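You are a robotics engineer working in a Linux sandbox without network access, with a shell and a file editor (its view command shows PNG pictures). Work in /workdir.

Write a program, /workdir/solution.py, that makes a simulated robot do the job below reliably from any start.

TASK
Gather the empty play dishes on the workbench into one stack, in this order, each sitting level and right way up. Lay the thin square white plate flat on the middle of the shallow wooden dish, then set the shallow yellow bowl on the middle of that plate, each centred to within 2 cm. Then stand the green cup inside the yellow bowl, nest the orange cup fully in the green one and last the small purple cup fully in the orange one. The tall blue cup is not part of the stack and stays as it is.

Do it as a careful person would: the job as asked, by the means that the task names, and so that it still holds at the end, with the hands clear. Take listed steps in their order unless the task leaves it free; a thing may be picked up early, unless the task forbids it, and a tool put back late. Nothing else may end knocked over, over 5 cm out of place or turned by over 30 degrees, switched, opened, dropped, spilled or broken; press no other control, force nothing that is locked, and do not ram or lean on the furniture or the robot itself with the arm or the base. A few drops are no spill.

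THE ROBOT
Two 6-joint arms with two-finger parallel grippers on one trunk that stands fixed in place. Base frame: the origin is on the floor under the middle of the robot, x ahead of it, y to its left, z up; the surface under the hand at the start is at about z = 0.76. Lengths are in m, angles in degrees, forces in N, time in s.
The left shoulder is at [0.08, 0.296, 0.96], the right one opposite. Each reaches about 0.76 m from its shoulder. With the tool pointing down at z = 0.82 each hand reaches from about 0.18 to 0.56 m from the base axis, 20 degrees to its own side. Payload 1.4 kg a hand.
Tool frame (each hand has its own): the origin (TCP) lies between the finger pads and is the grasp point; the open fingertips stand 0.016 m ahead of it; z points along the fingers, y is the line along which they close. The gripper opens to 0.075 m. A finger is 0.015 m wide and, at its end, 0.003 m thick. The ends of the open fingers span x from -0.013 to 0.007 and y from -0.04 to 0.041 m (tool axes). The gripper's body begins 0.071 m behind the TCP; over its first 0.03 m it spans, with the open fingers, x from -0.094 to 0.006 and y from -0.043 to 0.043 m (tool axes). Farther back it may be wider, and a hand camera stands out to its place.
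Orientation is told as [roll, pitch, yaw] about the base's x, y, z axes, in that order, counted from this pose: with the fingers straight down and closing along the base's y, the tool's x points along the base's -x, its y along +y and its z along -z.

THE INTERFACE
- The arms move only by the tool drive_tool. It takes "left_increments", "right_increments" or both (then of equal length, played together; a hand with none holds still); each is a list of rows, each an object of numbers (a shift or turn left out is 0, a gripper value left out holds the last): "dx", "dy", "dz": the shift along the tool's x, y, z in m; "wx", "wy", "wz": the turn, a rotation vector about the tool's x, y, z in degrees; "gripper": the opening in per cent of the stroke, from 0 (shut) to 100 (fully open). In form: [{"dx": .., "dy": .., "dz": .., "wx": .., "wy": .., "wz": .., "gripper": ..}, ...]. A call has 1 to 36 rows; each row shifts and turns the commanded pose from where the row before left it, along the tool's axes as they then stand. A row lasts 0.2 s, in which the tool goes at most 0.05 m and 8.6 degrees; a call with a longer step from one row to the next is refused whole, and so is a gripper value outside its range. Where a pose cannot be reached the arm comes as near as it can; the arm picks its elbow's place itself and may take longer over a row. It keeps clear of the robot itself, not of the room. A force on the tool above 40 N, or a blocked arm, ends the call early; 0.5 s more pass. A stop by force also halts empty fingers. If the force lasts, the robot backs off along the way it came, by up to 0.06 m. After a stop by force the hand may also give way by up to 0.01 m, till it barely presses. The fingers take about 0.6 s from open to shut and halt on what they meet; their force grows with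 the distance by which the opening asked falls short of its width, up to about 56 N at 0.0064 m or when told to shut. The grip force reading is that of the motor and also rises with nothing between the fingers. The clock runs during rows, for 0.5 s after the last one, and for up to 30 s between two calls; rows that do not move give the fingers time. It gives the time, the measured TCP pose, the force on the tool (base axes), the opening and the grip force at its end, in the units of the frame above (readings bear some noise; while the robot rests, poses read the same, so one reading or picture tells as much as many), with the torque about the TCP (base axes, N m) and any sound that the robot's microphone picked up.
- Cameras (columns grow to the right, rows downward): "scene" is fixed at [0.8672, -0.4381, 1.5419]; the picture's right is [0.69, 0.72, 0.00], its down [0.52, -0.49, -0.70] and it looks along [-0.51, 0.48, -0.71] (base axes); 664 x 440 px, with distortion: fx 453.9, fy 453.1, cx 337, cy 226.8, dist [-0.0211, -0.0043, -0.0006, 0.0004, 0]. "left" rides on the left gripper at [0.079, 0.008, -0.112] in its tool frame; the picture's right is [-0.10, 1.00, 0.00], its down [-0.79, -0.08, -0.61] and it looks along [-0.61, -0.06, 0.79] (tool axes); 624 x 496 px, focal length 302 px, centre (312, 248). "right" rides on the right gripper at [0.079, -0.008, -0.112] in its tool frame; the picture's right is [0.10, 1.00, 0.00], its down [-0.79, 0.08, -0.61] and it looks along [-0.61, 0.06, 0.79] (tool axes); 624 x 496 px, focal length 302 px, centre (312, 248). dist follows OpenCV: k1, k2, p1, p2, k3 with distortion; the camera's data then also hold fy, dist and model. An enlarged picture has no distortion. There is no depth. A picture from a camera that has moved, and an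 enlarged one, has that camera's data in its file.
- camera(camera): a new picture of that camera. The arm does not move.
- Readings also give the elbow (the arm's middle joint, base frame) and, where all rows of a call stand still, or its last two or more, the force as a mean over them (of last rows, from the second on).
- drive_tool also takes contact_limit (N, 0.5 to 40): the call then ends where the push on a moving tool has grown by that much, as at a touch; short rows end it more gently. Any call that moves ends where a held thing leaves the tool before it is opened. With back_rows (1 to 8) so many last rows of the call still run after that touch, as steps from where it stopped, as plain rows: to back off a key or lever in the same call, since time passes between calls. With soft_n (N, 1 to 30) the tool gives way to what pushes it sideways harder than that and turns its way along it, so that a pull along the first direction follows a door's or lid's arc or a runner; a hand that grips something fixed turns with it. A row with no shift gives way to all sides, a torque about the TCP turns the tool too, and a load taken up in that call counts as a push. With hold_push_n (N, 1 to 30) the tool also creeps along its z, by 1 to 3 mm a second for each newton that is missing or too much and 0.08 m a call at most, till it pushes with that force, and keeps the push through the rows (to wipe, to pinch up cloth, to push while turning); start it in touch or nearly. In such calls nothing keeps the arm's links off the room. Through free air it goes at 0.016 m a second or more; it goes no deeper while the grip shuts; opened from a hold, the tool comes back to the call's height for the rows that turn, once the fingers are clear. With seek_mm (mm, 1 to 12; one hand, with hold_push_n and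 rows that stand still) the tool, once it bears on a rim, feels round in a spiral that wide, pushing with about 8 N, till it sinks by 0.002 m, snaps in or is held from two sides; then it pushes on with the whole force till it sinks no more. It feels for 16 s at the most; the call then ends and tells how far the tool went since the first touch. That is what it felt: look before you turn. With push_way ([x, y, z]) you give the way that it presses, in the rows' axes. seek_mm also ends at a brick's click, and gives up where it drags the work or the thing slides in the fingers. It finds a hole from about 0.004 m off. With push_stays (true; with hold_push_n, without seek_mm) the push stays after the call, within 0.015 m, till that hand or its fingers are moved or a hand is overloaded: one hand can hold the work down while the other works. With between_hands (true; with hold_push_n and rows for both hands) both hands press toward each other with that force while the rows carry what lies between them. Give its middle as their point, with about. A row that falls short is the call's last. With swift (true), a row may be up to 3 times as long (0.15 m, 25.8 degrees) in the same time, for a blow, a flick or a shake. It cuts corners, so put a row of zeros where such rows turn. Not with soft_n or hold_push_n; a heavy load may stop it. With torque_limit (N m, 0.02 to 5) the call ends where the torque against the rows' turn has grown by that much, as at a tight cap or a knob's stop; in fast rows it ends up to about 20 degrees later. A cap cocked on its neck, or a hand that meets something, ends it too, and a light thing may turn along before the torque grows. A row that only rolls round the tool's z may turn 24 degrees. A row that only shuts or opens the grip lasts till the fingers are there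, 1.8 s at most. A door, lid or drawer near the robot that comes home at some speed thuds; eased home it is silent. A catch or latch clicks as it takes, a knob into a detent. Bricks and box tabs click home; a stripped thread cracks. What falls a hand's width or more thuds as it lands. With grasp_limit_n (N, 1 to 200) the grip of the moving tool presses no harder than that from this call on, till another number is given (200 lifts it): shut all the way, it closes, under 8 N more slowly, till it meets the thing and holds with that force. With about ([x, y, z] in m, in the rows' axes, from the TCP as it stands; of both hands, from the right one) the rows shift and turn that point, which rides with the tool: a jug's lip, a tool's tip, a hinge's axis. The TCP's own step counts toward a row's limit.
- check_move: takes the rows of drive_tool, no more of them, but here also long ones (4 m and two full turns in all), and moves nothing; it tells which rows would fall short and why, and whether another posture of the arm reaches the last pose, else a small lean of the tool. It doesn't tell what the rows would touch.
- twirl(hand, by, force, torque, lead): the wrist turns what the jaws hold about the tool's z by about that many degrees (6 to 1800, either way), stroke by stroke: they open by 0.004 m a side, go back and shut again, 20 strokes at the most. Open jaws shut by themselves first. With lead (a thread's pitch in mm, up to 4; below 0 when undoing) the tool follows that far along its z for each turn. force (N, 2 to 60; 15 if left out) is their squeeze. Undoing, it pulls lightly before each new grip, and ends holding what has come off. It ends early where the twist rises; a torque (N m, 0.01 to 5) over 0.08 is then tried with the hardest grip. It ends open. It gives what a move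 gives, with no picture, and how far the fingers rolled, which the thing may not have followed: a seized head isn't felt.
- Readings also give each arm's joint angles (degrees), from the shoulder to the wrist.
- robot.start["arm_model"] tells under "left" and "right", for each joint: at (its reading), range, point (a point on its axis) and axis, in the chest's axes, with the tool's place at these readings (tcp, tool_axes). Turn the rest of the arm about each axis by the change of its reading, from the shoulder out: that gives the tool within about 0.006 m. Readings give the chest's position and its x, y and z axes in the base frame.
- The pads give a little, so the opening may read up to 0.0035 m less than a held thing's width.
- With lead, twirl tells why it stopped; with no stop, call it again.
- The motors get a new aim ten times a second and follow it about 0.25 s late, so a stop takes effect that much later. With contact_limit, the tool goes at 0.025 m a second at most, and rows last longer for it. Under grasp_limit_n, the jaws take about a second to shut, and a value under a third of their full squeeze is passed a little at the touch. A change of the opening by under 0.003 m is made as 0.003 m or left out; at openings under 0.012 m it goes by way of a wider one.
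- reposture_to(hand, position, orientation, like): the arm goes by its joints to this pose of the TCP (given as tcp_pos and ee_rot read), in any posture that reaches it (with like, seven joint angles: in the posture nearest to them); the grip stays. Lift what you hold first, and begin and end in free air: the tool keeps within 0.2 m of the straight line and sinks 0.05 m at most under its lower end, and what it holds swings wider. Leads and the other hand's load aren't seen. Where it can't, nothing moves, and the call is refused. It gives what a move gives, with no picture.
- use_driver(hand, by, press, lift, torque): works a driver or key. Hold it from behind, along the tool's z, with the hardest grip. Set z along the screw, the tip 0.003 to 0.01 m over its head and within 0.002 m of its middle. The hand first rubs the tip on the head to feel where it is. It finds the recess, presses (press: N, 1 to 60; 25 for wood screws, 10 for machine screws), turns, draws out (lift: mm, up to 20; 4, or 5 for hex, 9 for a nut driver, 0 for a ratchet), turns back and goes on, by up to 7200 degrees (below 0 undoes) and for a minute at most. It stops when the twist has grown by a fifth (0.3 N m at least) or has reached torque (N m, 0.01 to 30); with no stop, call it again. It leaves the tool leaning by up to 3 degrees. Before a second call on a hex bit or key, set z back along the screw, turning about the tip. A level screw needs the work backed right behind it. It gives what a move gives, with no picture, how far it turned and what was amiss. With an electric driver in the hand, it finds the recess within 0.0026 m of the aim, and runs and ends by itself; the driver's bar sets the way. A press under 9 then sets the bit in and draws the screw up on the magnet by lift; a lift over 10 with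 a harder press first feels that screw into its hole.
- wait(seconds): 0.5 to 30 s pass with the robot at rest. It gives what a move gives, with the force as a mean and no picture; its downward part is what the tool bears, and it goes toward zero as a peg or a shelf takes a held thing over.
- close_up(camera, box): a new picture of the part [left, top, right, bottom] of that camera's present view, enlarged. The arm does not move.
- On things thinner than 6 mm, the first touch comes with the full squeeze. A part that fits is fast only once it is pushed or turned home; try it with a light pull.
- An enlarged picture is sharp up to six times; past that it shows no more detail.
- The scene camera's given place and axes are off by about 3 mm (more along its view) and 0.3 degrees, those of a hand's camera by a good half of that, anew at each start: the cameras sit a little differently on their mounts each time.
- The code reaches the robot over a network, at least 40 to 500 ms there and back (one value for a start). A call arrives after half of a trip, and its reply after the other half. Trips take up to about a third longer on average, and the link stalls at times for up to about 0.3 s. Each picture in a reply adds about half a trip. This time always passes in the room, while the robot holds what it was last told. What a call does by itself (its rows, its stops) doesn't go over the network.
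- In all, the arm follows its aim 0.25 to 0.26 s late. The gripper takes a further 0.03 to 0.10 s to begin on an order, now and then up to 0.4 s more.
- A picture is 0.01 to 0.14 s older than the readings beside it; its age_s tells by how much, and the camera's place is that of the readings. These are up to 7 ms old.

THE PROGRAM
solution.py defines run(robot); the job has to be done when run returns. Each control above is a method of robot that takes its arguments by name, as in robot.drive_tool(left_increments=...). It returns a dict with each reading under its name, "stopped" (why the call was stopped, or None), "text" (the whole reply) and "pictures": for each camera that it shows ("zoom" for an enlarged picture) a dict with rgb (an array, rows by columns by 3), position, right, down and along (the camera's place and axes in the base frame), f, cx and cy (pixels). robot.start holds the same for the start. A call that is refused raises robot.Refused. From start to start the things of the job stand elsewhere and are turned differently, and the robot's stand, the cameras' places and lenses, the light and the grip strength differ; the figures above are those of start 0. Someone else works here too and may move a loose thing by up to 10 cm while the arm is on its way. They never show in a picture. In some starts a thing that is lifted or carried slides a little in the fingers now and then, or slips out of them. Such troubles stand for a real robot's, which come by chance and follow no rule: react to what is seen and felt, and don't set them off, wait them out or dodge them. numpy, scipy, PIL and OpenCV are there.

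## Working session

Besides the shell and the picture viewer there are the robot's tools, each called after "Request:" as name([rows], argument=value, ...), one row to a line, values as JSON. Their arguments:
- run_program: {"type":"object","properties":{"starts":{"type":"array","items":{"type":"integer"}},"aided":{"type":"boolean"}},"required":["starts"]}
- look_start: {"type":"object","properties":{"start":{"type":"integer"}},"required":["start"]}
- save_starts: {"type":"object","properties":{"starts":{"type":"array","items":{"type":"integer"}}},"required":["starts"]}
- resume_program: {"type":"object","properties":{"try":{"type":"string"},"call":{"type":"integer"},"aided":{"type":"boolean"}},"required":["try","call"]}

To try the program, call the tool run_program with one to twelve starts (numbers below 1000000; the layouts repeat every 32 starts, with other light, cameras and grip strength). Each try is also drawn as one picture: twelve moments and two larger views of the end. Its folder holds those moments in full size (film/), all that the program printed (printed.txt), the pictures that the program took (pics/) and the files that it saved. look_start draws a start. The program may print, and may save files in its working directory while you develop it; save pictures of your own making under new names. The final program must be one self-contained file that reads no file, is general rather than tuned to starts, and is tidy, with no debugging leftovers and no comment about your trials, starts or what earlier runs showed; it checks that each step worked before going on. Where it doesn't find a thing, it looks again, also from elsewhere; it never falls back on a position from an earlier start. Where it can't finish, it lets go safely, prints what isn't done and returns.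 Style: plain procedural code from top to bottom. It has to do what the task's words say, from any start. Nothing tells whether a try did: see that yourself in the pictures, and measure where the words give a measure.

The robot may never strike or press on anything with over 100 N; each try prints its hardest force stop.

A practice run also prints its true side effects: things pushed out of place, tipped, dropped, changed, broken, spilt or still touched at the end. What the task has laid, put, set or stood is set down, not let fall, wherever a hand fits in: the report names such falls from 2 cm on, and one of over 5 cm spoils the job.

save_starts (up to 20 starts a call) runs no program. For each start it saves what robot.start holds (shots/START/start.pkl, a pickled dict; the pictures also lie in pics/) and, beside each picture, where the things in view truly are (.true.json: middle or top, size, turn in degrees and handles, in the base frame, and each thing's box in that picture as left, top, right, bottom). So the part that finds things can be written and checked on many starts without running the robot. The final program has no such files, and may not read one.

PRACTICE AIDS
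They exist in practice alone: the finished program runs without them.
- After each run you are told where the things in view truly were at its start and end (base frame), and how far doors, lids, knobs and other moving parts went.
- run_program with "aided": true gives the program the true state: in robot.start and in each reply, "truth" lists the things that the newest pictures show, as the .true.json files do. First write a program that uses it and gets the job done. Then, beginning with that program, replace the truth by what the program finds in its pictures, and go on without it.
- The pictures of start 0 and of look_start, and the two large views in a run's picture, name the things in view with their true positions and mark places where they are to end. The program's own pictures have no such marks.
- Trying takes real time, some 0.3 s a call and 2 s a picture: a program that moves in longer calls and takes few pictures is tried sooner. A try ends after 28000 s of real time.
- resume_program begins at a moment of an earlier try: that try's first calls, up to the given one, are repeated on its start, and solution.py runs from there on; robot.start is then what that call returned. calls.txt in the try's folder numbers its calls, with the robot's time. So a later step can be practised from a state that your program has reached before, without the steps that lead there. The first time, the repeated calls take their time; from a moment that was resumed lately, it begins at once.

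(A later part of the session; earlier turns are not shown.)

View /workdir/runs/055_start302/film.png

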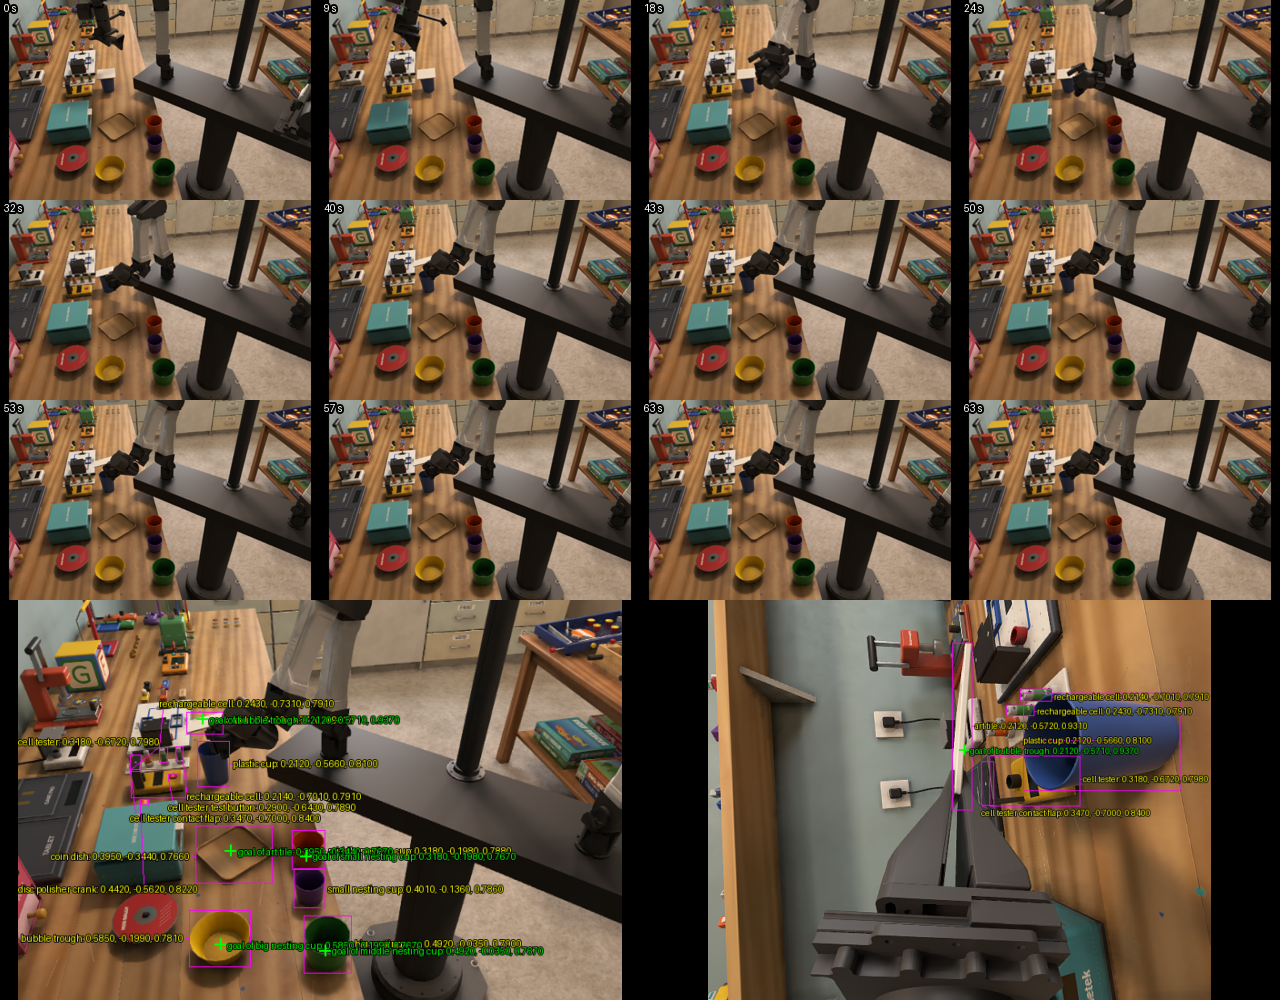

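View /workdir/runs/055_start305/film.png

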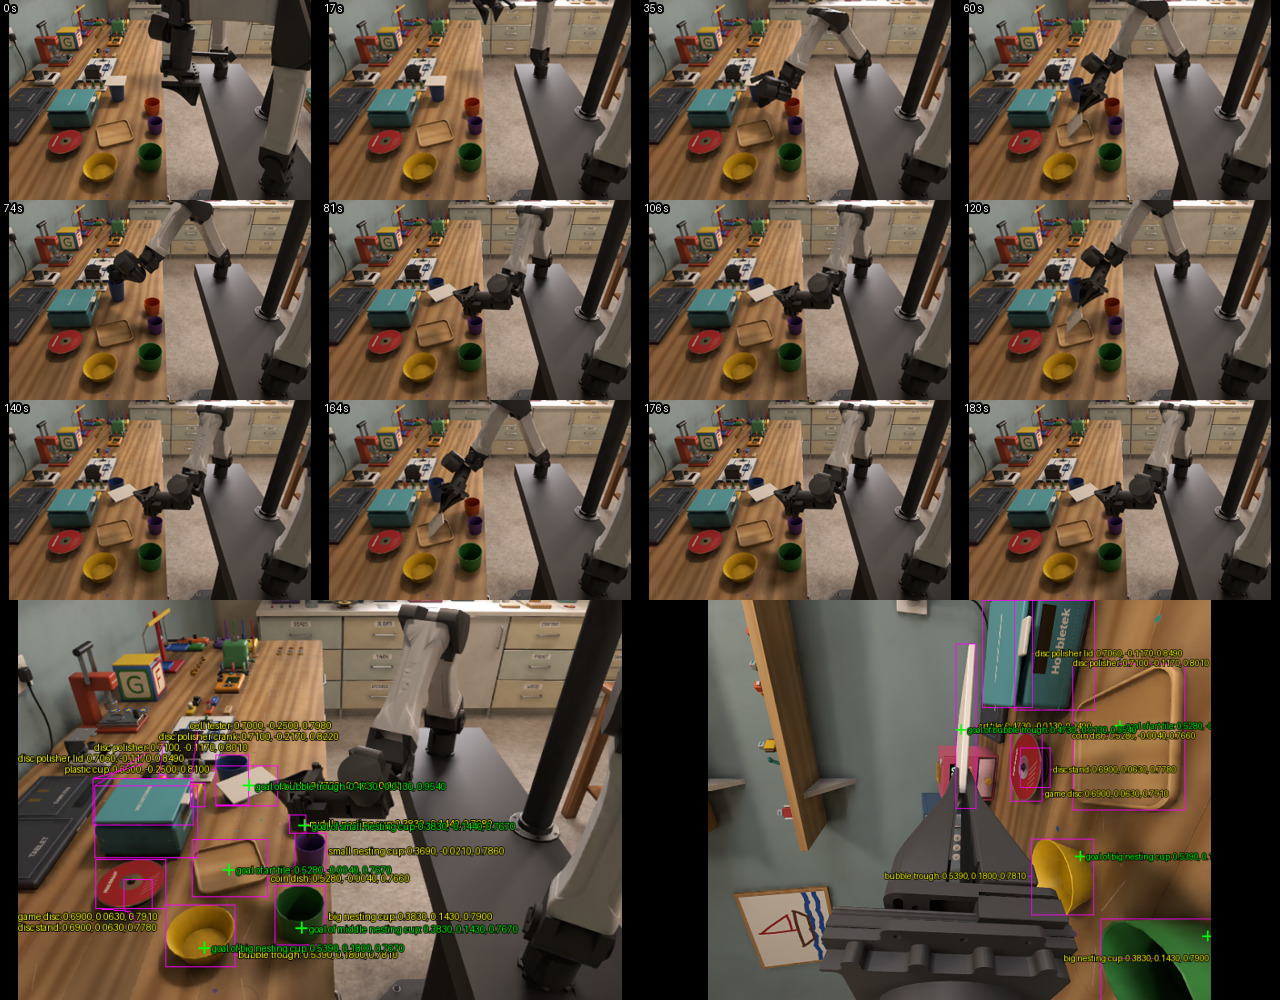

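```bash
cd /workdir; cat dev/p1_head.py dev/p5_steps.py
```

```text
"""Stack the play dishes: plate on the wooden dish, bowl on the plate, then the three cups."""
from types import SimpleNamespace

import cv2
import numpy as np
from scipy.spatial.transform import Rotation

# Lengths are in m.  A pose is a pair (position, rotation matrix) in the base frame.
# A piece's own frame has its origin in the middle of its underside, with z up.
UP = np.array([0.0, 0.0, 1.0])
BENCH = 0.76
PLATE_HALF, PLATE_THICK = 0.045, 0.004
DISH_RIM, DISH_HEIGHT, DISH_FLOOR = 0.063, 0.012, 0.004
WALL, FLOOR = 0.002, 0.004
BOX_HEIGHT = 0.092
# The vessels: rim radius, foot radius and height, and their number of flat sides.
ROUND = {"bowl": (0.0525, 0.0363, 0.041), "green": (0.0399, 0.0355, 0.060),
         "orange": (0.0349, 0.031, 0.056), "purple": (0.0293, 0.0255, 0.052),
         "blue": (0.037, 0.028, 0.100)}
SIDES = {"bowl": 20, "green": 16, "orange": 16, "purple": 16, "blue": 16}
# Lowest hue, highest hue and least saturation, once the bench's wood is balanced to WOOD.
HUES = {"bowl": (35, 58, 0.64), "green": (70, 150, 0.40), "orange": (-6, 23, 0.66),
        "purple": (245, 335, 0.28), "blue": (205, 255, 0.2), "box": (100, 205, 0.07),
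        "dish": (23, 41, 0.3)}
WOOD = np.array([1.0, 0.745, 0.47])
SQUARE = np.array([[1.0, 1, 0], [-1, 1, 0], [-1, -1, 0], [1, -1, 0]])
ORDER = ["dish", "plate", "bowl", "green", "orange", "purple"]
# Height of each piece's underside in the finished stack.
SEATS = dict(zip(ORDER, BENCH + np.cumsum([0, DISH_FLOOR, PLATE_THICK, 0.0095, FLOOR, FLOOR])))
# At first the plate lies on the blue cup.
PERCH = BENCH + ROUND["blue"][2]
CUPS, NESTED = ORDER[3:], ORDER[4:]
# The green cup's foot is wider than the bowl's floor.  It rests in the sloping wall, where it can swivel
# about a point this high on its axis.
SWIVEL = 0.014
# How far the cups may lean (degrees) before they are straightened, by the cup that is on top.
MOST_LEAN = {"green": 4.0, "orange": 3.5, "purple": 5.0}
AREA = (0.1, 0.8, -0.75, 0.75)
WORKPLACE = np.mgrid[0.3:0.66:0.05, -0.4:0.56:0.05, BENCH:BENCH + 0.11:0.1].reshape(3, -1).T
MOST_TRIES = 7
# The effort (see there) beyond which a hand leaves the stacking of a vessel to the other one.
RELAY = 5.0
# A place on the bench that both hands reach with ease.
MIDDLE = np.array([0.38, 0, BENCH]), np.eye(3)

# The arms: shoulder places, link lengths and joint ranges (degrees).
SHOULDERS = {"left": np.array([0.06, 0.3, 0.96]), "right": np.array([0.06, -0.3, 0.96])}
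SHOULDER, UPPER_ARM, FOREARM, WRIST, HAND, HAND_OFFSET = 0.02, 0.264, 0.2522, 0.0741, 0.166, 0.0443
ELBOW_OFFSET = 13.76
LOWEST = np.array([-120.0, -85, 28, -87, -87, -116])
HIGHEST = np.array([120.0, 116, 172, 87, 87, 116])
FRICTION = np.array([0.13, 0.7, 0.3, 0.2, 0.25, 0.25])
DOWN = np.diag([-1.0, 1.0, -1.0])
CAMERA = np.array([0.079, 0.0, -0.112])
STROKE, TIP, PINCH_OPENING, LAY_OPENING = 0.075, 0.016, 0.03, 0.05
# Cuts through a finger, from its tip back: z, least x, greatest x and thickness (tool axes).
FINGER = [(0.016, -0.005, 0.007, 0.003), (-0.008, -0.019, 0.007, 0.007), (-0.035, -0.04, 0.007, 0.016),
          (-0.05, -0.065, 0.007, 0.022), (-0.075, -0.094, 0.007, 0.022)]


class Trouble(Exception):
    """A step did not go as it should."""


# ---------------------------------------------------------------- geometry

def unit(v):
    return v / np.maximum(np.linalg.norm(v, axis=-1, keepdims=True), 1e-9)


def turn(rotvec):
    return Rotation.from_rotvec(rotvec).as_matrix()


def rotvec_of(R):
    return Rotation.from_matrix(R).as_rotvec()


def degrees_between(Ra, Rb):
    return np.degrees(np.linalg.norm(rotvec_of(Ra.T @ Rb)))


def compose(a, b):
    return a[0] + a[1] @ b[0], a[1] @ b[1]


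def shifted(pose, shift):
    return pose[0] + shift, pose[1]


def inverse(a):
    return -a[1].T @ a[0], a[1].T


def placed(pose, points):
    return pose[0] + points @ pose[1].T


def upright(x, y, z, yaw=0.0):
    return np.array([x, y, z], float), turn(yaw * UP)


def yaw_of(R):
    return np.arctan2(R[1, 0] - R[0, 1], R[0, 0] + R[1, 1])


def tilt_of(R):
    return np.degrees(np.arccos(np.clip(R[2, 2], -1, 1)))


def levelling(axis, way=UP):
    """The smallest rotation that makes this axis point up, or another way."""
    return turn(unit(np.cross(axis, way)) * np.arccos(np.clip(axis @ way, -1, 1)))


def ring(count):
    angles = np.arange(count) * 2 * np.pi / count
    return np.stack([np.cos(angles), np.sin(angles), 0 * angles], 1)


def corners(kind):
    """Corner points of a piece in its own frame, the upper ones first."""
    if kind == "plate":
        return np.vstack([PLATE_HALF * SQUARE + PLATE_THICK * UP, PLATE_HALF * SQUARE])
    if kind == "dish":
        arc = np.radians([0, 30, 60, 90])
        quarter = DISH_RIM - 0.019 + 0.019 * np.stack([np.cos(arc), np.sin(arc)], 1)
        quarter = np.c_[quarter, np.zeros(4)]
        rim = np.vstack([quarter @ turn(k * np.pi / 2 * UP).T for k in range(4)])
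        return np.vstack([rim + (DISH_HEIGHT - 0.001) * UP, rim])
    rim, foot, height = ROUND[kind]
    return np.vstack([rim * ring(SIDES[kind]) + height * UP, foot * ring(SIDES[kind])])




# ---------------------------------------------------------------- the plate

def holding(job, hand):
    return job.now[hand + "_opening"] > 0.0007


def take_hold(job, hand, kind, pose):
    """Note that a hand now holds a piece, with this pose in the tool's frame."""
    if not holding(job, hand):
        raise Trouble(f"the fingers missed the {kind}")
    job.held = SimpleNamespace(kind=kind, hand=hand, pose=pose, measured=False, looks=[],
                               taken=tool(job, hand), source=job.things.pop(kind))


def scoop(side, slant, pitch):
    """Two tool poses in the plate's frame: with the lower of the open fingers under a corner, and
    clamped on that corner.  The camera's side of the hand is towards the plate's +x."""
    sideways = np.array([0.0, -side, 0.0])
    ahead = np.cos(slant) * np.array([1.0, 0, 0]) + np.sin(slant) * sideways
    flat = np.stack([np.cross(side * UP, ahead), side * UP, ahead], 1)
    corner = -unit(np.array([1.0, 0, 0]) + sideways)
    pitched = turn(pitch * np.cross(UP, ahead)) @ flat
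    under = 0.044 * corner - 0.012 * UP + pitched @ [-0.001, side * STROKE / 2, -TIP]
    clamped = 0.0425 * corner + PLATE_THICK / 2 * UP + flat @ [-0.001, 0, -TIP]
    return (under, pitched), (clamped, flat)


def before_corner(plate, under, back, up=0.0):
    """The scooping pose, drawn back and raised."""
    pose = compose(plate, under)
    return shifted(pose, up * UP - back * unit(pose[1][:, 2] * [1, 1, 0]))


def lay_poses(seat, quarter, slope, hold):
    """Tool poses for laying the plate on a seat: its far edge stands; the loosened fingers follow it
    a little; its near edge sinks on the open lower finger (two poses); that finger is drawn out; the
    hand is clear."""
    # Resting on one finger, the plate slides ahead and slews as it sinks; it starts short and askew by that much.
    side = np.sign(inverse(hold)[0][1])
    flat = seat[1] @ turn((quarter * np.pi / 2 + side * np.radians(9)) * UP)
    R = flat @ turn([0, slope, 0])
    ahead = flat[:, 0]
    edge = seat[0] + (PLATE_HALF - 0.01 - 0.015 * slope) * ahead
    stood = compose((edge - PLATE_HALF * R[:, 0], R), inverse(hold))
    deeper = shifted(stood, 0.006 * ahead - 0.003 * UP)
    opened = shifted(deeper, -LAY_OPENING / 2 * R[:, 2])
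    start = placed(opened, np.array([0.001, 0, TIP]))[2] - edge[2]
    sunk = []
    for drop in np.array([0.5, 1]) * (start - 0.016):
        height = 2 * PLATE_HALF * np.sin(slope) + opened[0][2] - stood[0][2] - drop
        run = np.sqrt(4 * PLATE_HALF ** 2 - height ** 2) - 2 * PLATE_HALF * np.cos(slope)
        sunk.append(shifted(deeper, (LAY_OPENING / 2 * np.sin(slope) + 0.003 - run) * ahead - drop * UP))
    drawn = shifted(sunk[1], -0.03 * ahead + 0.002 * UP)
    return stood, deeper, *sunk, drawn, shifted(drawn, -0.005 * ahead + 0.05 * UP)


def plan_lay(job, hand, hold, seat):
    """The easiest way to lay the plate that the scene camera can watch: cost, quarter turn and slope."""
    plans = []
    for quarter in range(4):
        for slope in np.radians([40, 47, 54, 61]):
            poses = lay_poses(seat, quarter, slope, hold)
            cost = 2 * effort(job, hand, tuple(map(np.array, zip(*poses))), LAY_OPENING, ("dish", "plate")).mean()
            plate = compose(poses[0], hold)
            blocked = screened(job, hand, poses[0], placed(plate, corners("plate")[:4] * [0.9, 0.9, 1]))
            facing = unit(job.eye - plate[0]) @ plate[1][:, 2]
            cost += 0.6 * blocked ** 2 + 6 * np.clip(1 - facing / 0.5, 0, 1.2) ** 2
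            plans.append((cost + 4 * (slope - np.radians(47)) ** 2, quarter, slope))
    return min(plans)


def plan_scoop(job):
    """The easiest way to take the plate: cost, hand, quarter turn of the plate's frame, and the scoop."""
    plans = []
    p, R = job.things["plate"]
    for hand in SHOULDERS:
        for side in (1, -1):
            for slant in np.radians([30, 45, 60]):
                later = plan_lay(job, hand, inverse(scoop(side, slant, 0)[1]), seat_of(job, "plate"))[0]
                for pitch in np.radians([6, 10, 14, 17]):
                    under, clamped = scoop(side, slant, pitch)
                    for quarter in range(4):
                        plate = p, R @ turn(quarter * np.pi / 2 * UP)
                        poses = before_corner(plate, under, 0.05, 0.09), before_corner(plate, under, 0.0)
                        cost = sum(effort(job, hand, pose, STROKE, ("plate", "blue")) for pose in poses)
                        cost += later + 16 * pitch ** 2 + 10 * (pitch > 0.25) + 8 * (slant - np.pi / 4) ** 2
                        plans.append((cost, hand, quarter, (under, clamped)))
    return min(plans, key=lambda plan: plan[0])


def take_plate(job):
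    cost, hand, quarter, (under, clamped) = plan_scoop(job)
    if cost >= 400:
        raise Trouble("no hand can both take and lay the plate")
    job.things["plate"] = compose(job.things["plate"], upright(0, 0, 0, quarter * np.pi / 2))
    make_room(job, hand)
    travel(job, hand, before_corner(job.things["plate"], under, 0.05, 0.09), STROKE)
    sight(job, hand, "plate", wide=True)
    plate = job.things["plate"]
    job.refuge = hand, before_corner(plate, under, 0.05)
    for back in (0.05, 0.03):
        reach(job, hand, before_corner(plate, under, back), within=0.004)
        sight(job, hand, "plate", wide=False)
    reach(job, hand, before_corner(plate, under, 0.014), 0.005, within=0.004)
    reach(job, hand, before_corner(plate, under, 0.0), 0.005, within=0.0025)
    sight(job, hand, "plate", wide=False)
    grip(job, hand, 0.068, 0.06, 0.052, 0.044, 0.036, 0.028, 0.02, 0.012, 0.0, 0.0)
    take_hold(job, hand, "plate", inverse(clamped))
    job.refuge = None
    drive(job, hand, [shifted(tool(job, hand), 0.035 * UP)], 0.008)


def watch_plate(job, rise):
    """Measure the held plate and the dish in one enlarged scene picture."""
    hand, hold = job.held.hand, job.held.pose
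    expected = compose(tool(job, hand), hold)
    view = scene_view(job, (expected[0] + job.things["dish"][0]) / 2)
    others = occluders(job, "plate")
    starts = search_across(view, [("plate", expected)], others, 0.035, 1)
    pose, agree, seen = best_fit(view, "plate", expected, (0.008, rise, 3, 6), others, starts)
    if not convincing(agree, seen):
        raise Trouble("the plate is not seen in the fingers")
    correct(job, hand, compose(pose, inverse(hold)))
    pose, agree, seen = fit(view, "dish", job.things["dish"], (0.002, 0.0005, 0.2, 1), occluders(job, "dish"))
    if seen > 0.3 and not convincing(agree, seen):
        raise Trouble("the dish is not where it was")


def let_plate_down(job, poses):
    hand = job.held.hand
    _, deeper, midway, lowered, drawn, away = poses
    for force in (12, 2):
        grip(job, hand, 0.0, force=force)
    job.held = None
    grip(job, hand, 0.008, 0.014, force=2)
    job.refuge = hand, away
    drive(job, hand, [deeper], 0.004)
    grip(job, hand, 0.022, 0.03, 0.04, LAY_OPENING)
    drive(job, hand, [midway, shifted(lowered, 0.003 * UP)], 0.004)
    reach(job, hand, lowered, 0.004, within=0.003)
    drive(job, hand, [drawn], 0.004)
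    drive(job, hand, [away], 0.015)
    job.refuge = None


def lay_plate(job):
    hand, seat = job.held.hand, seat_of(job, "plate")
    cost, quarter, slope = plan_lay(job, hand, job.held.pose, seat)
    if cost >= 300:
        raise Trouble("the dish is out of reach")
    poses = lay_poses(seat, quarter, slope, job.held.pose)
    stood = poses[0]
    travel(job, hand, shifted(stood, 0.04 * UP))
    job.refuge = hand, tool(job, hand)
    watch_plate(job, 0.003)
    reach(job, hand, shifted(stood, 0.016 * UP), within=0.002)
    watch_plate(job, 0.002)
    reach(job, hand, shifted(stood, 0.007 * UP), 0.005, within=0.002)
    touch_down(job, hand)
    lowest = placed(compose(tool(job, hand), job.held.pose), corners("plate"))[:, 2].min()
    correct(job, hand, shifted(tool(job, hand), (SEATS["plate"] - 0.002 - lowest) * UP))
    drive(job, hand, [shifted(stood, 0.008 * UP)], 0.005)
    watch_plate(job, 0.001)
    reach(job, hand, shifted(stood, 0.005 * UP), 0.005, within=0.002)
    drive(job, hand, [shifted(stood, -0.002 * UP)], 0.003)
    job.things["plate"] = seat
    let_plate_down(job, poses)


# ---------------------------------------------------------------- the bowl and the cups

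def pinch(kind, side, pitch):
    """The tool's pose in a vessel's frame with one finger on each face of its wall."""
    rim, _, height = ROUND[kind]
    flare = np.radians(20 if kind == "bowl" else 4)
    depth = 0.012 if kind in NESTED else 0.018
    wall = np.array([np.sin(flare), 0, np.cos(flare)])
    y = side * np.array([np.cos(flare), 0, -np.sin(flare)])
    along = np.cross(wall, y)
    z = -wall * np.cos(pitch) - along * np.sin(pitch)
    ahead = TIP * np.cos(pitch) + max(0.007 * np.sin(pitch), -0.005 * np.sin(pitch))
    p = np.array([rim - 0.002, 0, height]) + 0.003 * along - (depth - ahead) * wall
    return p, np.stack([np.cross(y, z), y, z], 1)


def all_round(pose, grasp):
    """The tool's poses for a grasp taken at every angle round a vessel."""
    turns = pose[1] @ turn(np.radians(np.arange(0, 360, 8))[:, None] * UP)
    return pose[0] + turns @ grasp[0], turns @ grasp[1]


def looking_pose(pose):
    return shifted(pose, -0.075 * pose[1][..., 2])


def take_effort(job, hand, poses, ignore):
    stages = (poses, shifted(poses, 0.05 * UP), looking_pose(poses))
    return sum(effort(job, hand, stage, PINCH_OPENING, ignore) for stage in stages) / 2


def put_effort(job, hand, kind, poses):
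    stages = (shifted(poses, 0.005 * UP), shifted(poses, entry_height(kind) * UP))
    ignore = ORDER[:ORDER.index(kind) + 1]
    return sum(effort(job, hand, stage, PINCH_OPENING, ignore) for stage in stages) * 0.75


def top_of(kind):
    return SEATS[kind] + corners(kind)[:, 2].max()


def entry_height(kind):
    """How far over its seat a vessel is clear of the stack under it."""
    top = max(top_of(lower) for lower in ORDER[:ORDER.index(kind)])
    return top - SEATS[kind] + (0.022 if kind == "bowl" else 0.014)


def support_of(kind):
    return ORDER[ORDER.index(kind) - 1]


def seat_of(job, kind):
    """A piece's pose when it sits in the middle of the one under it."""
    support = support_of(kind)
    return compose(job.things[support], upright(0, 0, SEATS[kind] - SEATS[support]))


def plan_pinch(job, kind, source, target):
    """The easiest way to move a vessel from one pose to another: cost, hand and the tool's pose."""
    plans = []
    ignore = ORDER if on_dish(job, source) else [kind]
    for hand in SHOULDERS:
        for side in (1, -1):
            for pitch in np.radians([-12, 0, 10, 20, 28, 36, 44, 52]):
                grasp = pinch(kind, side, pitch)
                poses = all_round(source, grasp)
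                taking = take_effort(job, hand, poses, ignore)
                putting = put_effort(job, hand, kind, all_round(target, grasp))
                i = taking.argmin()
                cost = taking[i] + min(putting.min(), 2 * RELAY) + 4 * pitch ** 2
                plans.append((cost, hand, (poses[0][i], poses[1][i])))
    return min(plans, key=lambda plan: plan[0])


def pinch_vessel(job, kind, force=200):
    cost, hand, pose = plan_pinch(job, kind, job.things[kind], seat_of(job, kind))
    if cost >= 400:
        raise Trouble(f"no hand can take the {kind}")
    make_room(job, hand)
    travel(job, hand, looking_pose(pose), PINCH_OPENING)
    job.refuge = hand, shifted(pose, 0.04 * UP)
    sight(job, hand, kind, wide=True)
    reach(job, hand, shifted(pose, 0.028 * UP), 0.015, within=0.003)
    sight(job, hand, kind, wide=False)
    reach(job, hand, pose, within=0.002)
    sight(job, hand, kind, wide=False)
    reach(job, hand, pose)
    grip(job, hand, 0.02, 0.012, 0.0, 0.0, force=force)
    take_hold(job, hand, kind, compose(inverse(tool(job, hand)), job.things[kind]))


def take_vessel(job, kind):
    """Pinch a vessel and lift it.  A nested cup that pulls the one under it along is left where it is."""
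    pinch_vessel(job, kind)
    held, hand = job.held, job.held.hand
    drive(job, hand, [shifted(held.taken, 0.025 * UP)], 0.008)
    if kind in NESTED and on_dish(job, held.source):
        try:
            sight(job, hand, support_of(kind), wide=False)
        except Trouble:
            drive(job, hand, [held.taken], 0.005)
            let_go(job, held.source)
            raise
    job.refuge = None
    check_hold(job, hand_view(job, hand))


def over(job, seat, facing, height):
    """The tool's pose, turned about like facing, that has the held vessel this high over a seat.
    It is held level, so that it comes down on the high side of a seat that leans."""
    p, R = job.held.pose
    facing = levelling(facing @ R[:, 2]) @ facing
    lean = seat[1][:, 2] * [1, 1, 0] * min(height + 0.015, 0.055)
    return seat[0] + lean + height * UP - facing @ p, facing


def look_past_load(job, hover, height):
    """A tool pose near one that hovers this high over the stack, with a free view of the stack's top."""
    held, support = job.held, support_of(job.held.kind)
    back = hover[1][:, 2] / hover[1][2, 2] * [1, 1, 0]
    across = unit(hover[1][:, 1] * [1, 1, 0])
    rim = placed(job.things[support], np.split(corners(support), 2)[0])
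    looks = []
    for aside in (0.085, -0.085, 0.06, -0.06):
        for up in (0.0, 0.03, 0.06):
            pose = shifted(hover, (height + up / 2) * back + aside * across + up * UP)
            load = compose(pose, held.pose)
            others = [(kind, at) for kind, at in job.things.items() if kind != support] + [(held.kind, load)]
            cost = effort(job, held.hand, pose, 0.0) + 8 * np.linalg.norm(pose[0] - tool(job, held.hand)[0])
            cost += 6 * hidden({"pos": placed(pose, CAMERA)}, rim, others).mean() ** 2 - 60 * abs(aside) + 25 * up
            gap = gaps(job, placed(load, corners(held.kind)), 0.0, ["dish"] + stacked(job))
            cost += 20 * np.clip(1 - gap / 0.03, 0, 1)
            looks.append((cost + 2 * sum(np.linalg.norm(pose[0] - p) < 0.02 for p in held.looks), pose))
    pose = min(looks, key=lambda look: look[0])[1]
    held.looks.append(pose[0])
    return pose


def plan_put(job, seat):
    """The tool's rotation that holds the vessel in the hand on a seat with the least effort."""
    poses = all_round(seat, inverse(job.held.pose))
    costs = put_effort(job, job.held.hand, job.held.kind, poses)
    if costs.min() >= 400:
        raise Trouble("the stack is out of reach")
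    return poses[1][costs.argmin()]


def strained(job):
    """Whether stacking the held vessel is a strain, and another grasp would do better."""
    kind, hand = job.held.kind, job.held.hand
    seat = seat_of(job, kind)
    cost = put_effort(job, hand, kind, all_round(seat, inverse(job.held.pose))).min()
    return cost > RELAY * (1 + len(job.tried[kind]) // 2) and cost > plan_pinch(job, kind, MIDDLE, seat)[0] + 1


def set_down(job):
    """Feel for the height at which the held vessel stands.  The soft wrist slips aside as it bears,
    so the hand rises again and comes down lightly to that height."""
    hand = job.held.hand
    p, R = tool(job, hand)
    touch_down(job, hand)
    standing = np.r_[p[:2], tool(job, hand)[0][2]], R
    drive(job, hand, [shifted(standing, 0.009 * UP)], 0.004)
    reach(job, hand, shifted(standing, 0.006 * UP), 0.003, within=0.002)
    drive(job, hand, [standing], 0.003)


def ease_into_bowl(job, seat, facing):
    """Bring the held green cup level and to just short of the bowl's wall; pressed into it, it would wedge askew."""
    for height in (0.004, 0.001):
        sight(job, job.held.hand, "bowl", wide=False)
        reach(job, job.held.hand, over(job, seat, facing, height), 0.003, within=0.0012)


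def enter_cup(job, seat, facing):
    """Take the held cup's foot past the rim under it in short steps, each aimed anew."""
    kind, hand = job.held.kind, job.held.hand
    for depth in (0.0, 0.004, 0.009):
        goal = over(job, seat, facing, top_of(support_of(kind)) - SEATS[kind] - depth)
        drive(job, hand, [goal], 0.003)
    if tool(job, hand)[0][2] - goal[0][2] > 0.006:
        raise Trouble(f"the {kind} is caught on the rim")
    sight(job, hand, support_of(kind), wide=False)


def sink_into_cup(job, seat, facing):
    """Lower the held cup until the finger tips are just over the rim under them, and let go.  The outer
    finger has no room between the two walls, and lifting again might pull the other cup along."""
    kind, hand = job.held.kind, job.held.hand
    tips = placed(over(job, seat, facing, 0), np.array([[0.007, 0, TIP], [-0.005, 0, TIP]]))
    lowest = top_of(support_of(kind)) - SEATS[kind] + 0.003 - ((tips - seat[0]) @ seat[1][:, 2]).min()
    goal = over(job, seat, facing, lowest)
    try:
        for height in (0.015, 0.005):
            drive(job, hand, [over(job, seat, facing, lowest + height)], 0.004)
        for _ in range(4):
            if not -0.0015 < tool(job, hand)[0][2] - goal[0][2] < 0.0025:
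                drive(job, hand, [goal], 0.003)
    finally:
        let_go(job, seat)


def stack_vessel(job):
    """Put the held vessel on the stack, or set it aside for a better grasp."""
    kind, hand = job.held.kind, job.held.hand
    support, seat, entry = support_of(kind), seat_of(job, kind), entry_height(kind)
    if strained(job):
        return set_aside(job)
    facing = plan_put(job, seat)
    travel(job, hand, look_past_load(job, over(job, seat, facing, entry + 0.005), min(entry + 0.02, 0.06)))
    sight(job, hand, "green" if kind in NESTED else support, wide=True)
    if strained(job):
        return set_aside(job)
    if leeway(job, hand, over(job, seat, facing, entry)).min() < 0.15:
        facing = plan_put(job, seat)
    travel(job, hand, over(job, seat, facing, entry))
    job.refuge = hand, tool(job, hand)
    sight(job, hand, support, wide=False)
    reach(job, hand, over(job, seat, facing, entry - 0.006))
    sight(job, hand, support, wide=False)
    reach(job, hand, over(job, seat, facing, 0.009 if kind == "green" else entry - 0.012), within=0.002)
    if kind in NESTED:
        enter_cup(job, seat, facing)
        return sink_into_cup(job, seat, facing)
    if kind == "green":
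        ease_into_bowl(job, seat, facing)
    else:
        set_down(job)
    return let_go(job, seat)


def swivelled(job, pose, rim):
    """The green cup's pose when its foot rests in the bowl and the middle of its rim is at this place."""
    axis = unit(rim - placed(seat_of(job, "green"), SWIVEL * UP))
    return rim - ROUND["green"][2] * axis, levelling(pose[1][:, 2], axis) @ pose[1]


def straighten_cups(job):
    """Pinch the walls of the cups in the bowl together and set them level, without taking them out.
    The bowl slides along with them, to the middle of the plate."""
    middle = seat_of(job, "bowl")[0], job.things["bowl"][1]
    seat = shifted(middle, (SEATS["green"] - SEATS["bowl"]) * UP)
    pinch_vessel(job, "green", force=25)
    held, hand = job.held, job.held.hand
    try:
        sight(job, hand, "bowl", wide=False)
        cup = compose(tool(job, hand), held.pose)
        held.pose = compose(inverse(tool(job, hand)), swivelled(job, cup, placed(cup, ROUND["green"][2] * UP)))
        # The pinch moves the bowl, so a shift that shows sideways is no error of the hand.
        correct(job, hand, shifted(tool(job, hand), (held.taken[0] - tool(job, hand)[0]) * [1, 1, 0]))
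        reach(job, hand, over(job, seat, held.taken[1], 0.004), 0.003, within=0.002)
        job.things["bowl"] = middle
        ease_into_bowl(job, seat, held.taken[1])
    finally:
        let_go(job, seat_of(job, "green"))


def let_go(job, place):
    """Ease the squeeze, or the wall would spring from the fingers.  Then open them at once, so that
    the vessel has no time to swing in them, and lift the hand."""
    hand = job.held.hand
    job.things[job.held.kind] = place
    job.held = None
    grip(job, hand, 0.0, force=12)
    grip(job, hand, PINCH_OPENING)
    drive(job, hand, [shifted(tool(job, hand), 0.04 * UP)], 0.01)
    job.refuge = None


def bare_spots(job):
    """Places on the bench that show nothing but wood, those that both hands reach best first."""
    view = scene_view(job)
    wood = colour_mask(view, "dish")
    spots = [upright(x, y, BENCH) for x in np.arange(0.3, 0.5, 0.03) for y in np.arange(-0.4, 0.41, 0.04)]
    disc = np.vstack([radius * ring(16) for radius in (0.02, 0.045, 0.07)])
    taken = np.array([pose[0] for pose in job.things.values()] + [np.zeros(3)])
    spots = [spot for spot in spots if np.linalg.norm((taken - spot[0])[:, :2], axis=1).min() > 0.13
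             and sample(wood, project(view, (spot[0] + disc)[None])).mean() > 0.9]
    return sorted(spots, key=lambda spot: np.linalg.norm(spot[0] - MIDDLE[0]))


def set_aside(job):
    """Set what a hand holds down on a bare part of the bench."""
    kind, hand = job.held.kind, job.held.hand
    spots, plans = bare_spots(job), []
    if job.held.source[0][2] == BENCH:
        spots.append(upright(*job.held.source[0]))
    for spot in spots:
        if kind == "plate":
            cost, quarter, slope = plan_lay(job, hand, job.held.pose, spot)
            poses = lay_poses(spot, quarter, slope, job.held.pose)
        else:
            around = all_round(spot, inverse(job.held.pose))
            costs = effort(job, hand, around, PINCH_OPENING)
            cost, poses = 5 * costs.min(), [(around[0][costs.argmin()], around[1][costs.argmin()])]
        plans.append((cost, spot, poses))
        if cost < 15:
            break
    cost, spot, poses = min(plans, key=lambda plan: plan[0], default=(1000, None, None))
    if cost >= 300:
        raise Trouble(f"there is no room to set the {kind} down")
    pose = poses[0]
    travel(job, hand, shifted(pose, 0.03 * UP))
    reach(job, hand, shifted(pose, 0.014 * UP), within=0.004)
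    if kind == "plate":
        touch_down(job, hand)
        correct(job, hand, shifted(tool(job, hand), (pose[0][2] - 0.002 - tool(job, hand)[0][2]) * UP))
        job.things[kind] = spot
        let_plate_down(job, poses)
    else:
        set_down(job)
        let_go(job, spot)


def on_dish(job, pose):
    return np.linalg.norm(pose[0][:2] - job.things["dish"][0][:2]) < 0.05
```

```bash
cd /workdir; cat dev/p6_main.py; cat dev/hook.py
```

```text
# ---------------------------------------------------------------- the job

def begin(robot):
    job = SimpleNamespace(robot=robot, now=dict(robot.start), things={}, box=None, held=None, refuge=None,
                          kind="plate", active="left", tried={kind: [] for kind in ORDER})
    job.eye = np.array(robot.start["pictures"]["scene"]["position"], float)
    job.error = {hand: (np.zeros(3), np.eye(3)) for hand in SHOULDERS}
    job.lead = {hand: np.zeros(6) for hand in SHOULDERS}
    job.gain = {name: colour_gain(picture, np.ones(3)) for name, picture in robot.start["pictures"].items()}
    return job


def still_there(job, view, kind):
    """Whether a level piece is seen about where it was; its place is brought up to date."""
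    known = job.things[kind]
    starts = [known] + [start for start, _ in search(view, kind, known[0][2], near(known[0], 0.025))]
    fits = [fit(view, kind, start, (0.005, 0.0005, 0.3, 5), occluders(job, kind)) for start in starts]
    pose, agree, seen = max(fits, key=agreement)
    if convincing(agree, seen):
        job.things[kind] = upright(*pose[0][:2], known[0][2], yaw_of(pose[1]))
    return convincing(agree, seen)


def settled(job, view, kind, pose):
    """The pose of a cup that sits all the way down, as told by the middle of its rim alone."""
    p, R = seat_of(job, kind)
    height, axis = ROUND[kind][2], R[:, 2]
    ray = placed(pose, height * UP) - view["pos"]
    rim = view["pos"] + ray * ((p - view["pos"]) @ axis + height) / (ray @ axis)
    if np.linalg.norm(rim - p - height * axis) > 0.007:
        return pose
    if kind == "green":
        return swivelled(job, pose, rim)
    return rim - height * axis, levelling(pose[1][:, 2], axis) @ pose[1]


def measure(job, view, kind):
    """Measure how a piece sits in the stack.  Returns whether it is seen there."""
    if kind in ("plate", "bowl") and (still_there(job, view, kind) or kind != stacked(job)[-1]):
        return True
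    known, others = job.things[kind], occluders(job, kind)
    seat = seat_of(job, kind) if support_of(kind) in job.things else known
    spread = (0.003, 0.008, 4, 10) if kind in NESTED else (0.004, 0.002, 4, 10)
    if kind not in CUPS:
        spread = (0.01, 0.003, 6, 10)
    starts = [known] + search_across(view, [(kind, known)], others, 0.03, 1)
    pose, agree, seen = best_fit(view, kind, (seat[0], known[1]), spread, others, starts)
    if convincing(agree, seen):
        supported = kind in CUPS and support_of(kind) in job.things
        job.things[kind] = settled(job, view, kind, pose) if supported else pose
    return convincing(agree, seen)


def stacked(job):
    """The pieces that lie on the dish, from the bottom up."""
    if "dish" not in job.things:
        return []
    return [kind for kind in ORDER[1:] if kind in job.things and on_dish(job, job.things[kind])]


def fault(job, kind):
    """What is wrong with a piece's place in the stack, or None."""
    if kind not in stacked(job) or support_of(kind) not in ["dish"] + stacked(job):
        return "is not in the stack"
    p, R = compose(inverse(seat_of(job, kind)), job.things[kind])
    if p[2] > (0.011 if kind in NESTED else 0.008):
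        return "does not sit all the way down"
    if np.hypot(*p[:2]) > (0.019 if kind == "plate" else 0.015):
        return "is off the middle"
    if tilt_of(R) > (3 if kind == "bowl" else 9):
        return "is not level"
    return None


def cups_seated(job):
    return "green" in stacked(job) and not any(fault(job, kind) for kind in stacked(job) if kind in CUPS)


def leaning(job):
    return cups_seated(job) and tilt_of(job.things["green"][1]) > MOST_LEAN[stacked(job)[-1]]


def worth_straightening(job):
    """Whether the cups lean in the bowl or have pushed it off the middle.  The last tries are kept for the latter."""
    left = MOST_TRIES - len(job.tried["green"])
    return job.held is None and cups_seated(job) and (left > 1 and fault(job, "bowl") or left > 3 and leaning(job))


def check_stack(job):
    """Find the dish and measure what lies on it.  A top piece that is not seen there is forgotten."""
    stack, before = stacked(job), job.things.get("dish")
    view = before and scene_view(job, before[0] + 0.03 * UP)
    if not before or not still_there(job, view, "dish"):
        load = {kind: job.things.pop(kind) for kind in stack}
        find(job, "dish")
        job.things.update(load)
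        view = scene_view(job, job.things["dish"][0] + 0.03 * UP)
    for kind in stack:
        job.things[kind] = shifted(job.things[kind], job.things["dish"][0] - before[0])
    for kind in stack:
        if not measure(job, view, kind) and kind == stack[-1]:
            del job.things[kind]
    DBG2(job)


def survey(job):
    """Take the free hands out of the way and look where everything is."""
    for hand in SHOULDERS:
        if job.held is None or job.held.hand != hand:
            park(job, hand)
    scene_view(job)
    if not job.things:
        find(job, "plate")
    if job.things.get("plate", (UP,))[0][2] == PERCH:
        job.things["blue"] = upright(*job.things["plate"][0][:2], BENCH)
    check_stack(job)
    job.box = job.box or find_box(job.scene, job.things["dish"][0])
    if job.held is None:
        for kind in ORDER[1:]:
            if kind not in stacked(job) and not (kind in job.things and still_there(job, job.scene, kind)):
                find(job, kind)


def next_piece(job):
    """The top piece of the stack if it is worth setting again, else the first that is missing, or None."""
    stack = stacked(job)
    if job.held is None and stack and stack[-1] != "plate" and fault(job, stack[-1]) and len(job.tried[stack[-1]]) < 4:
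        return stack[-1]
    return next((kind for kind in ORDER[1:] if kind not in stack), None)


def back_off(job):
    """Get the hands away from the pieces after a step went wrong."""
    if job.held is not None:
        grip(job, job.held.hand, 0.0, 0.0)
        if not holding(job, job.held.hand):
            job.held = None
    if job.refuge is not None:
        hand, pose = job.refuge
        job.refuge = None
        drive(job, hand, [pose], 0.008)
    if job.held is not None:
        stand_by(job)


def give_up(job):
    """Empty the hands safely and take them clear."""
    for _ in range(3):
        try:
            back_off(job)
            if job.held is not None:
                set_aside(job)
            for hand in SHOULDERS:
                park(job, hand)
            return
        except Trouble as trouble:
            print(f"Could not let go: {trouble}.")


def run(robot):
    job = begin(robot)
    while len(job.tried[job.kind]) < MOST_TRIES:
        try:
            back_off(job)
            survey(job)
            kind = next_piece(job)
            if worth_straightening(job):
                job.kind = "green"
                straighten_cups(job)
            elif kind is None:
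                break
            elif job.held is not None and job.held.kind != kind:
                job.kind = kind
                set_aside(job)
            elif kind == "plate":
                job.kind = kind
                if job.held is None:
                    take_plate(job)
                lay_plate(job)
            else:
                job.kind = kind
                if job.held is None:
                    take_vessel(job, kind)
                stack_vessel(job)
        except Trouble as trouble:
            print(f"Trying again: {trouble}.")
            DBG3(job, trouble)
        job.tried[job.kind].append(tool(job, job.active)[1])
    else:
        give_up(job)
    faults = [f"the {kind} {fault(job, kind)}" for kind in ORDER[1:] if fault(job, kind)]
    faults += [f"the cups lean by {tilt_of(job.things['green'][1]):.0f} degrees"] if leaning(job) else []
    print("Not done: " + "; ".join(faults) + "." if faults else "The stack is complete.")


# ---------------------------------------------------------------- DEV HOOK
import pickle as _pk, os as _os, sys as _sys, traceback as _tb
np.set_printoptions(precision=1, suppress=True, linewidth=200)
_N = {'art tile':'plate','coin dish':'dish','bubble trough':'bowl','big nesting cup':'green','middle nesting cup':'orange','small nesting cup':'purple','plastic cup':'blue'}
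_S = SimpleNamespace(job=None, n=0, log=[], calls=0, T={}, sum=[])
_print = print
def print(*a, **k):
    t = ' '.join(map(str, a))
    if t.startswith(('Trying', 'Could', 'Trace', 'The ', 'Not ', 'SUM')): _S.sum.append(f"{_S.job.now['clock']:.0f}s v{_S.n} " + t[-400:])
    with open('log.txt', 'a') as f: f.write(t + '\n')
_drive = drive
def drive(job, hand, poses, step, opening=None):
    _S.goal = poses[-1]
    _drive(job, hand, poses, step, opening)
_fit, _begin, _send, _run, _correct, _make_view = fit, begin, send, run, correct, make_view
def begin(robot):
    _S.job = _begin(robot); return _S.job
def make_view(picture, gain):
    v = _make_view(picture, gain); _S.n += 1; v['n'] = _S.n; v['gain'] = gain
    for t in _S.job.now.get('truth', []):
        if t['name'] in _N: _S.T[_N[t['name']]] = t
    cv2.imwrite(f'v{_S.n:03d}.jpg', picture['rgb'][..., ::-1], [cv2.IMWRITE_JPEG_QUALITY, 97])
    v['pic'] = {k: x for k, x in picture.items() if k != 'rgb'}
    return v
def fit(view, kind, prior, spread, others=(), start=None):
    r = _fit(view, kind, prior, spread, others, start)
    (p, R), a, s = r
    f = _sys._getframe(1)
    while f.f_code.co_name in ('<genexpr>', '<listcomp>', 'best_fit'): f = f.f_back
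    by = f.f_code.co_name
    line = f"  v{view['n']:03d} {by[:10]:10s} {kind:6s} a {a:.2f} s {s:.2f} dp {(p - prior[0]) * 1000} dr {np.degrees(rotvec_of(R @ prior[1].T))}"
    if kind in _S.T:
        t = _S.T[kind]; c = p + R[:, 2] * corners(kind)[:, 2].max() / 2
        line += f" | true {np.array(t['centre']) * 1000} tilt {t['tilt']} err {(c - t['centre']) * 1000}"
    print(line)
    _S.log.append(dict(n=view['n'], kind=kind, prior=prior, spread=spread, others=list(others), start=start, result=r, pic=view['pic'], gain=view['gain'],
                       pos=view['pos'], axes=view['axes'], free=np.packbits(view['free'] > 0.5), T=dict(_S.T), by=by))
    return r
def correct(job, hand, pose):
    _correct(job, hand, pose); print(f"     error {hand} {job.error[hand][0] * 1000} {np.degrees(rotvec_of(job.error[hand][1]))}")
def send(job, hand, rows, **options):
    try: _send(job, hand, rows, **options)
    finally:
        n = job.now; f = _sys._getframe(1); name = "send"
        while f.f_code.co_name in ('drive', 'reach', 'travel', 'grip', 'touch_down', 'release', 'let_go'): name = f.f_code.co_name; f = f.f_back
        print(f"{n['clock']:6.1f} {f.f_code.co_name}:{name} {hand[0]} rows {len(rows)} at {tool(job, hand)[0] * 1000} miss {(tool(job, hand)[0] - _S.goal[0]) * 1000} F {np.array(n[hand + '_contact_force'])} open {n[hand + '_opening'] * 1000:.1f} gf {n[hand + '_gripper_force']} q {np.round(joints_for(hand, *read_pose(job, hand))).astype(int)}",
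              n['text'][:200].replace('\n', ' ') if n['stopped'] or 'reach' in n['text'] else '')
def run(robot):
    try: _run(robot)
    except Exception: print(_tb.format_exc())
    _print(*_S.sum, sep='\n')
    _pk.dump(_S.log, open('fits.pkl', 'wb'))
def DBG2(job):
    line = []
    for k in stacked(job):
        if support_of(k) not in job.things: continue
        p, R = compose(inverse(seat_of(job, k)), job.things[k]); t = _S.T.get(k)
        d = f"{np.hypot(*(np.array(t['centre']) - _S.T[support_of(k)]['centre'])[:2]) * 1000:.0f}" if t else ''
        line.append(f"{k[:2]} {np.hypot(*p[:2]) * 1000:.0f}/{d}mm {tilt_of(job.things[k][1]):.1f}/{t['tilt'] if t else ''}d" + (f" z{p[2]*1000:.0f}" if k in NESTED else ''))
    if line: print('SEAT', ' | '.join(line))
def DBG3(job, trouble):
    if 'stopped' in str(trouble):
        job.now.update(job.robot.wait(seconds=1)); scene_view(job); hand_view(job, job.active)
```

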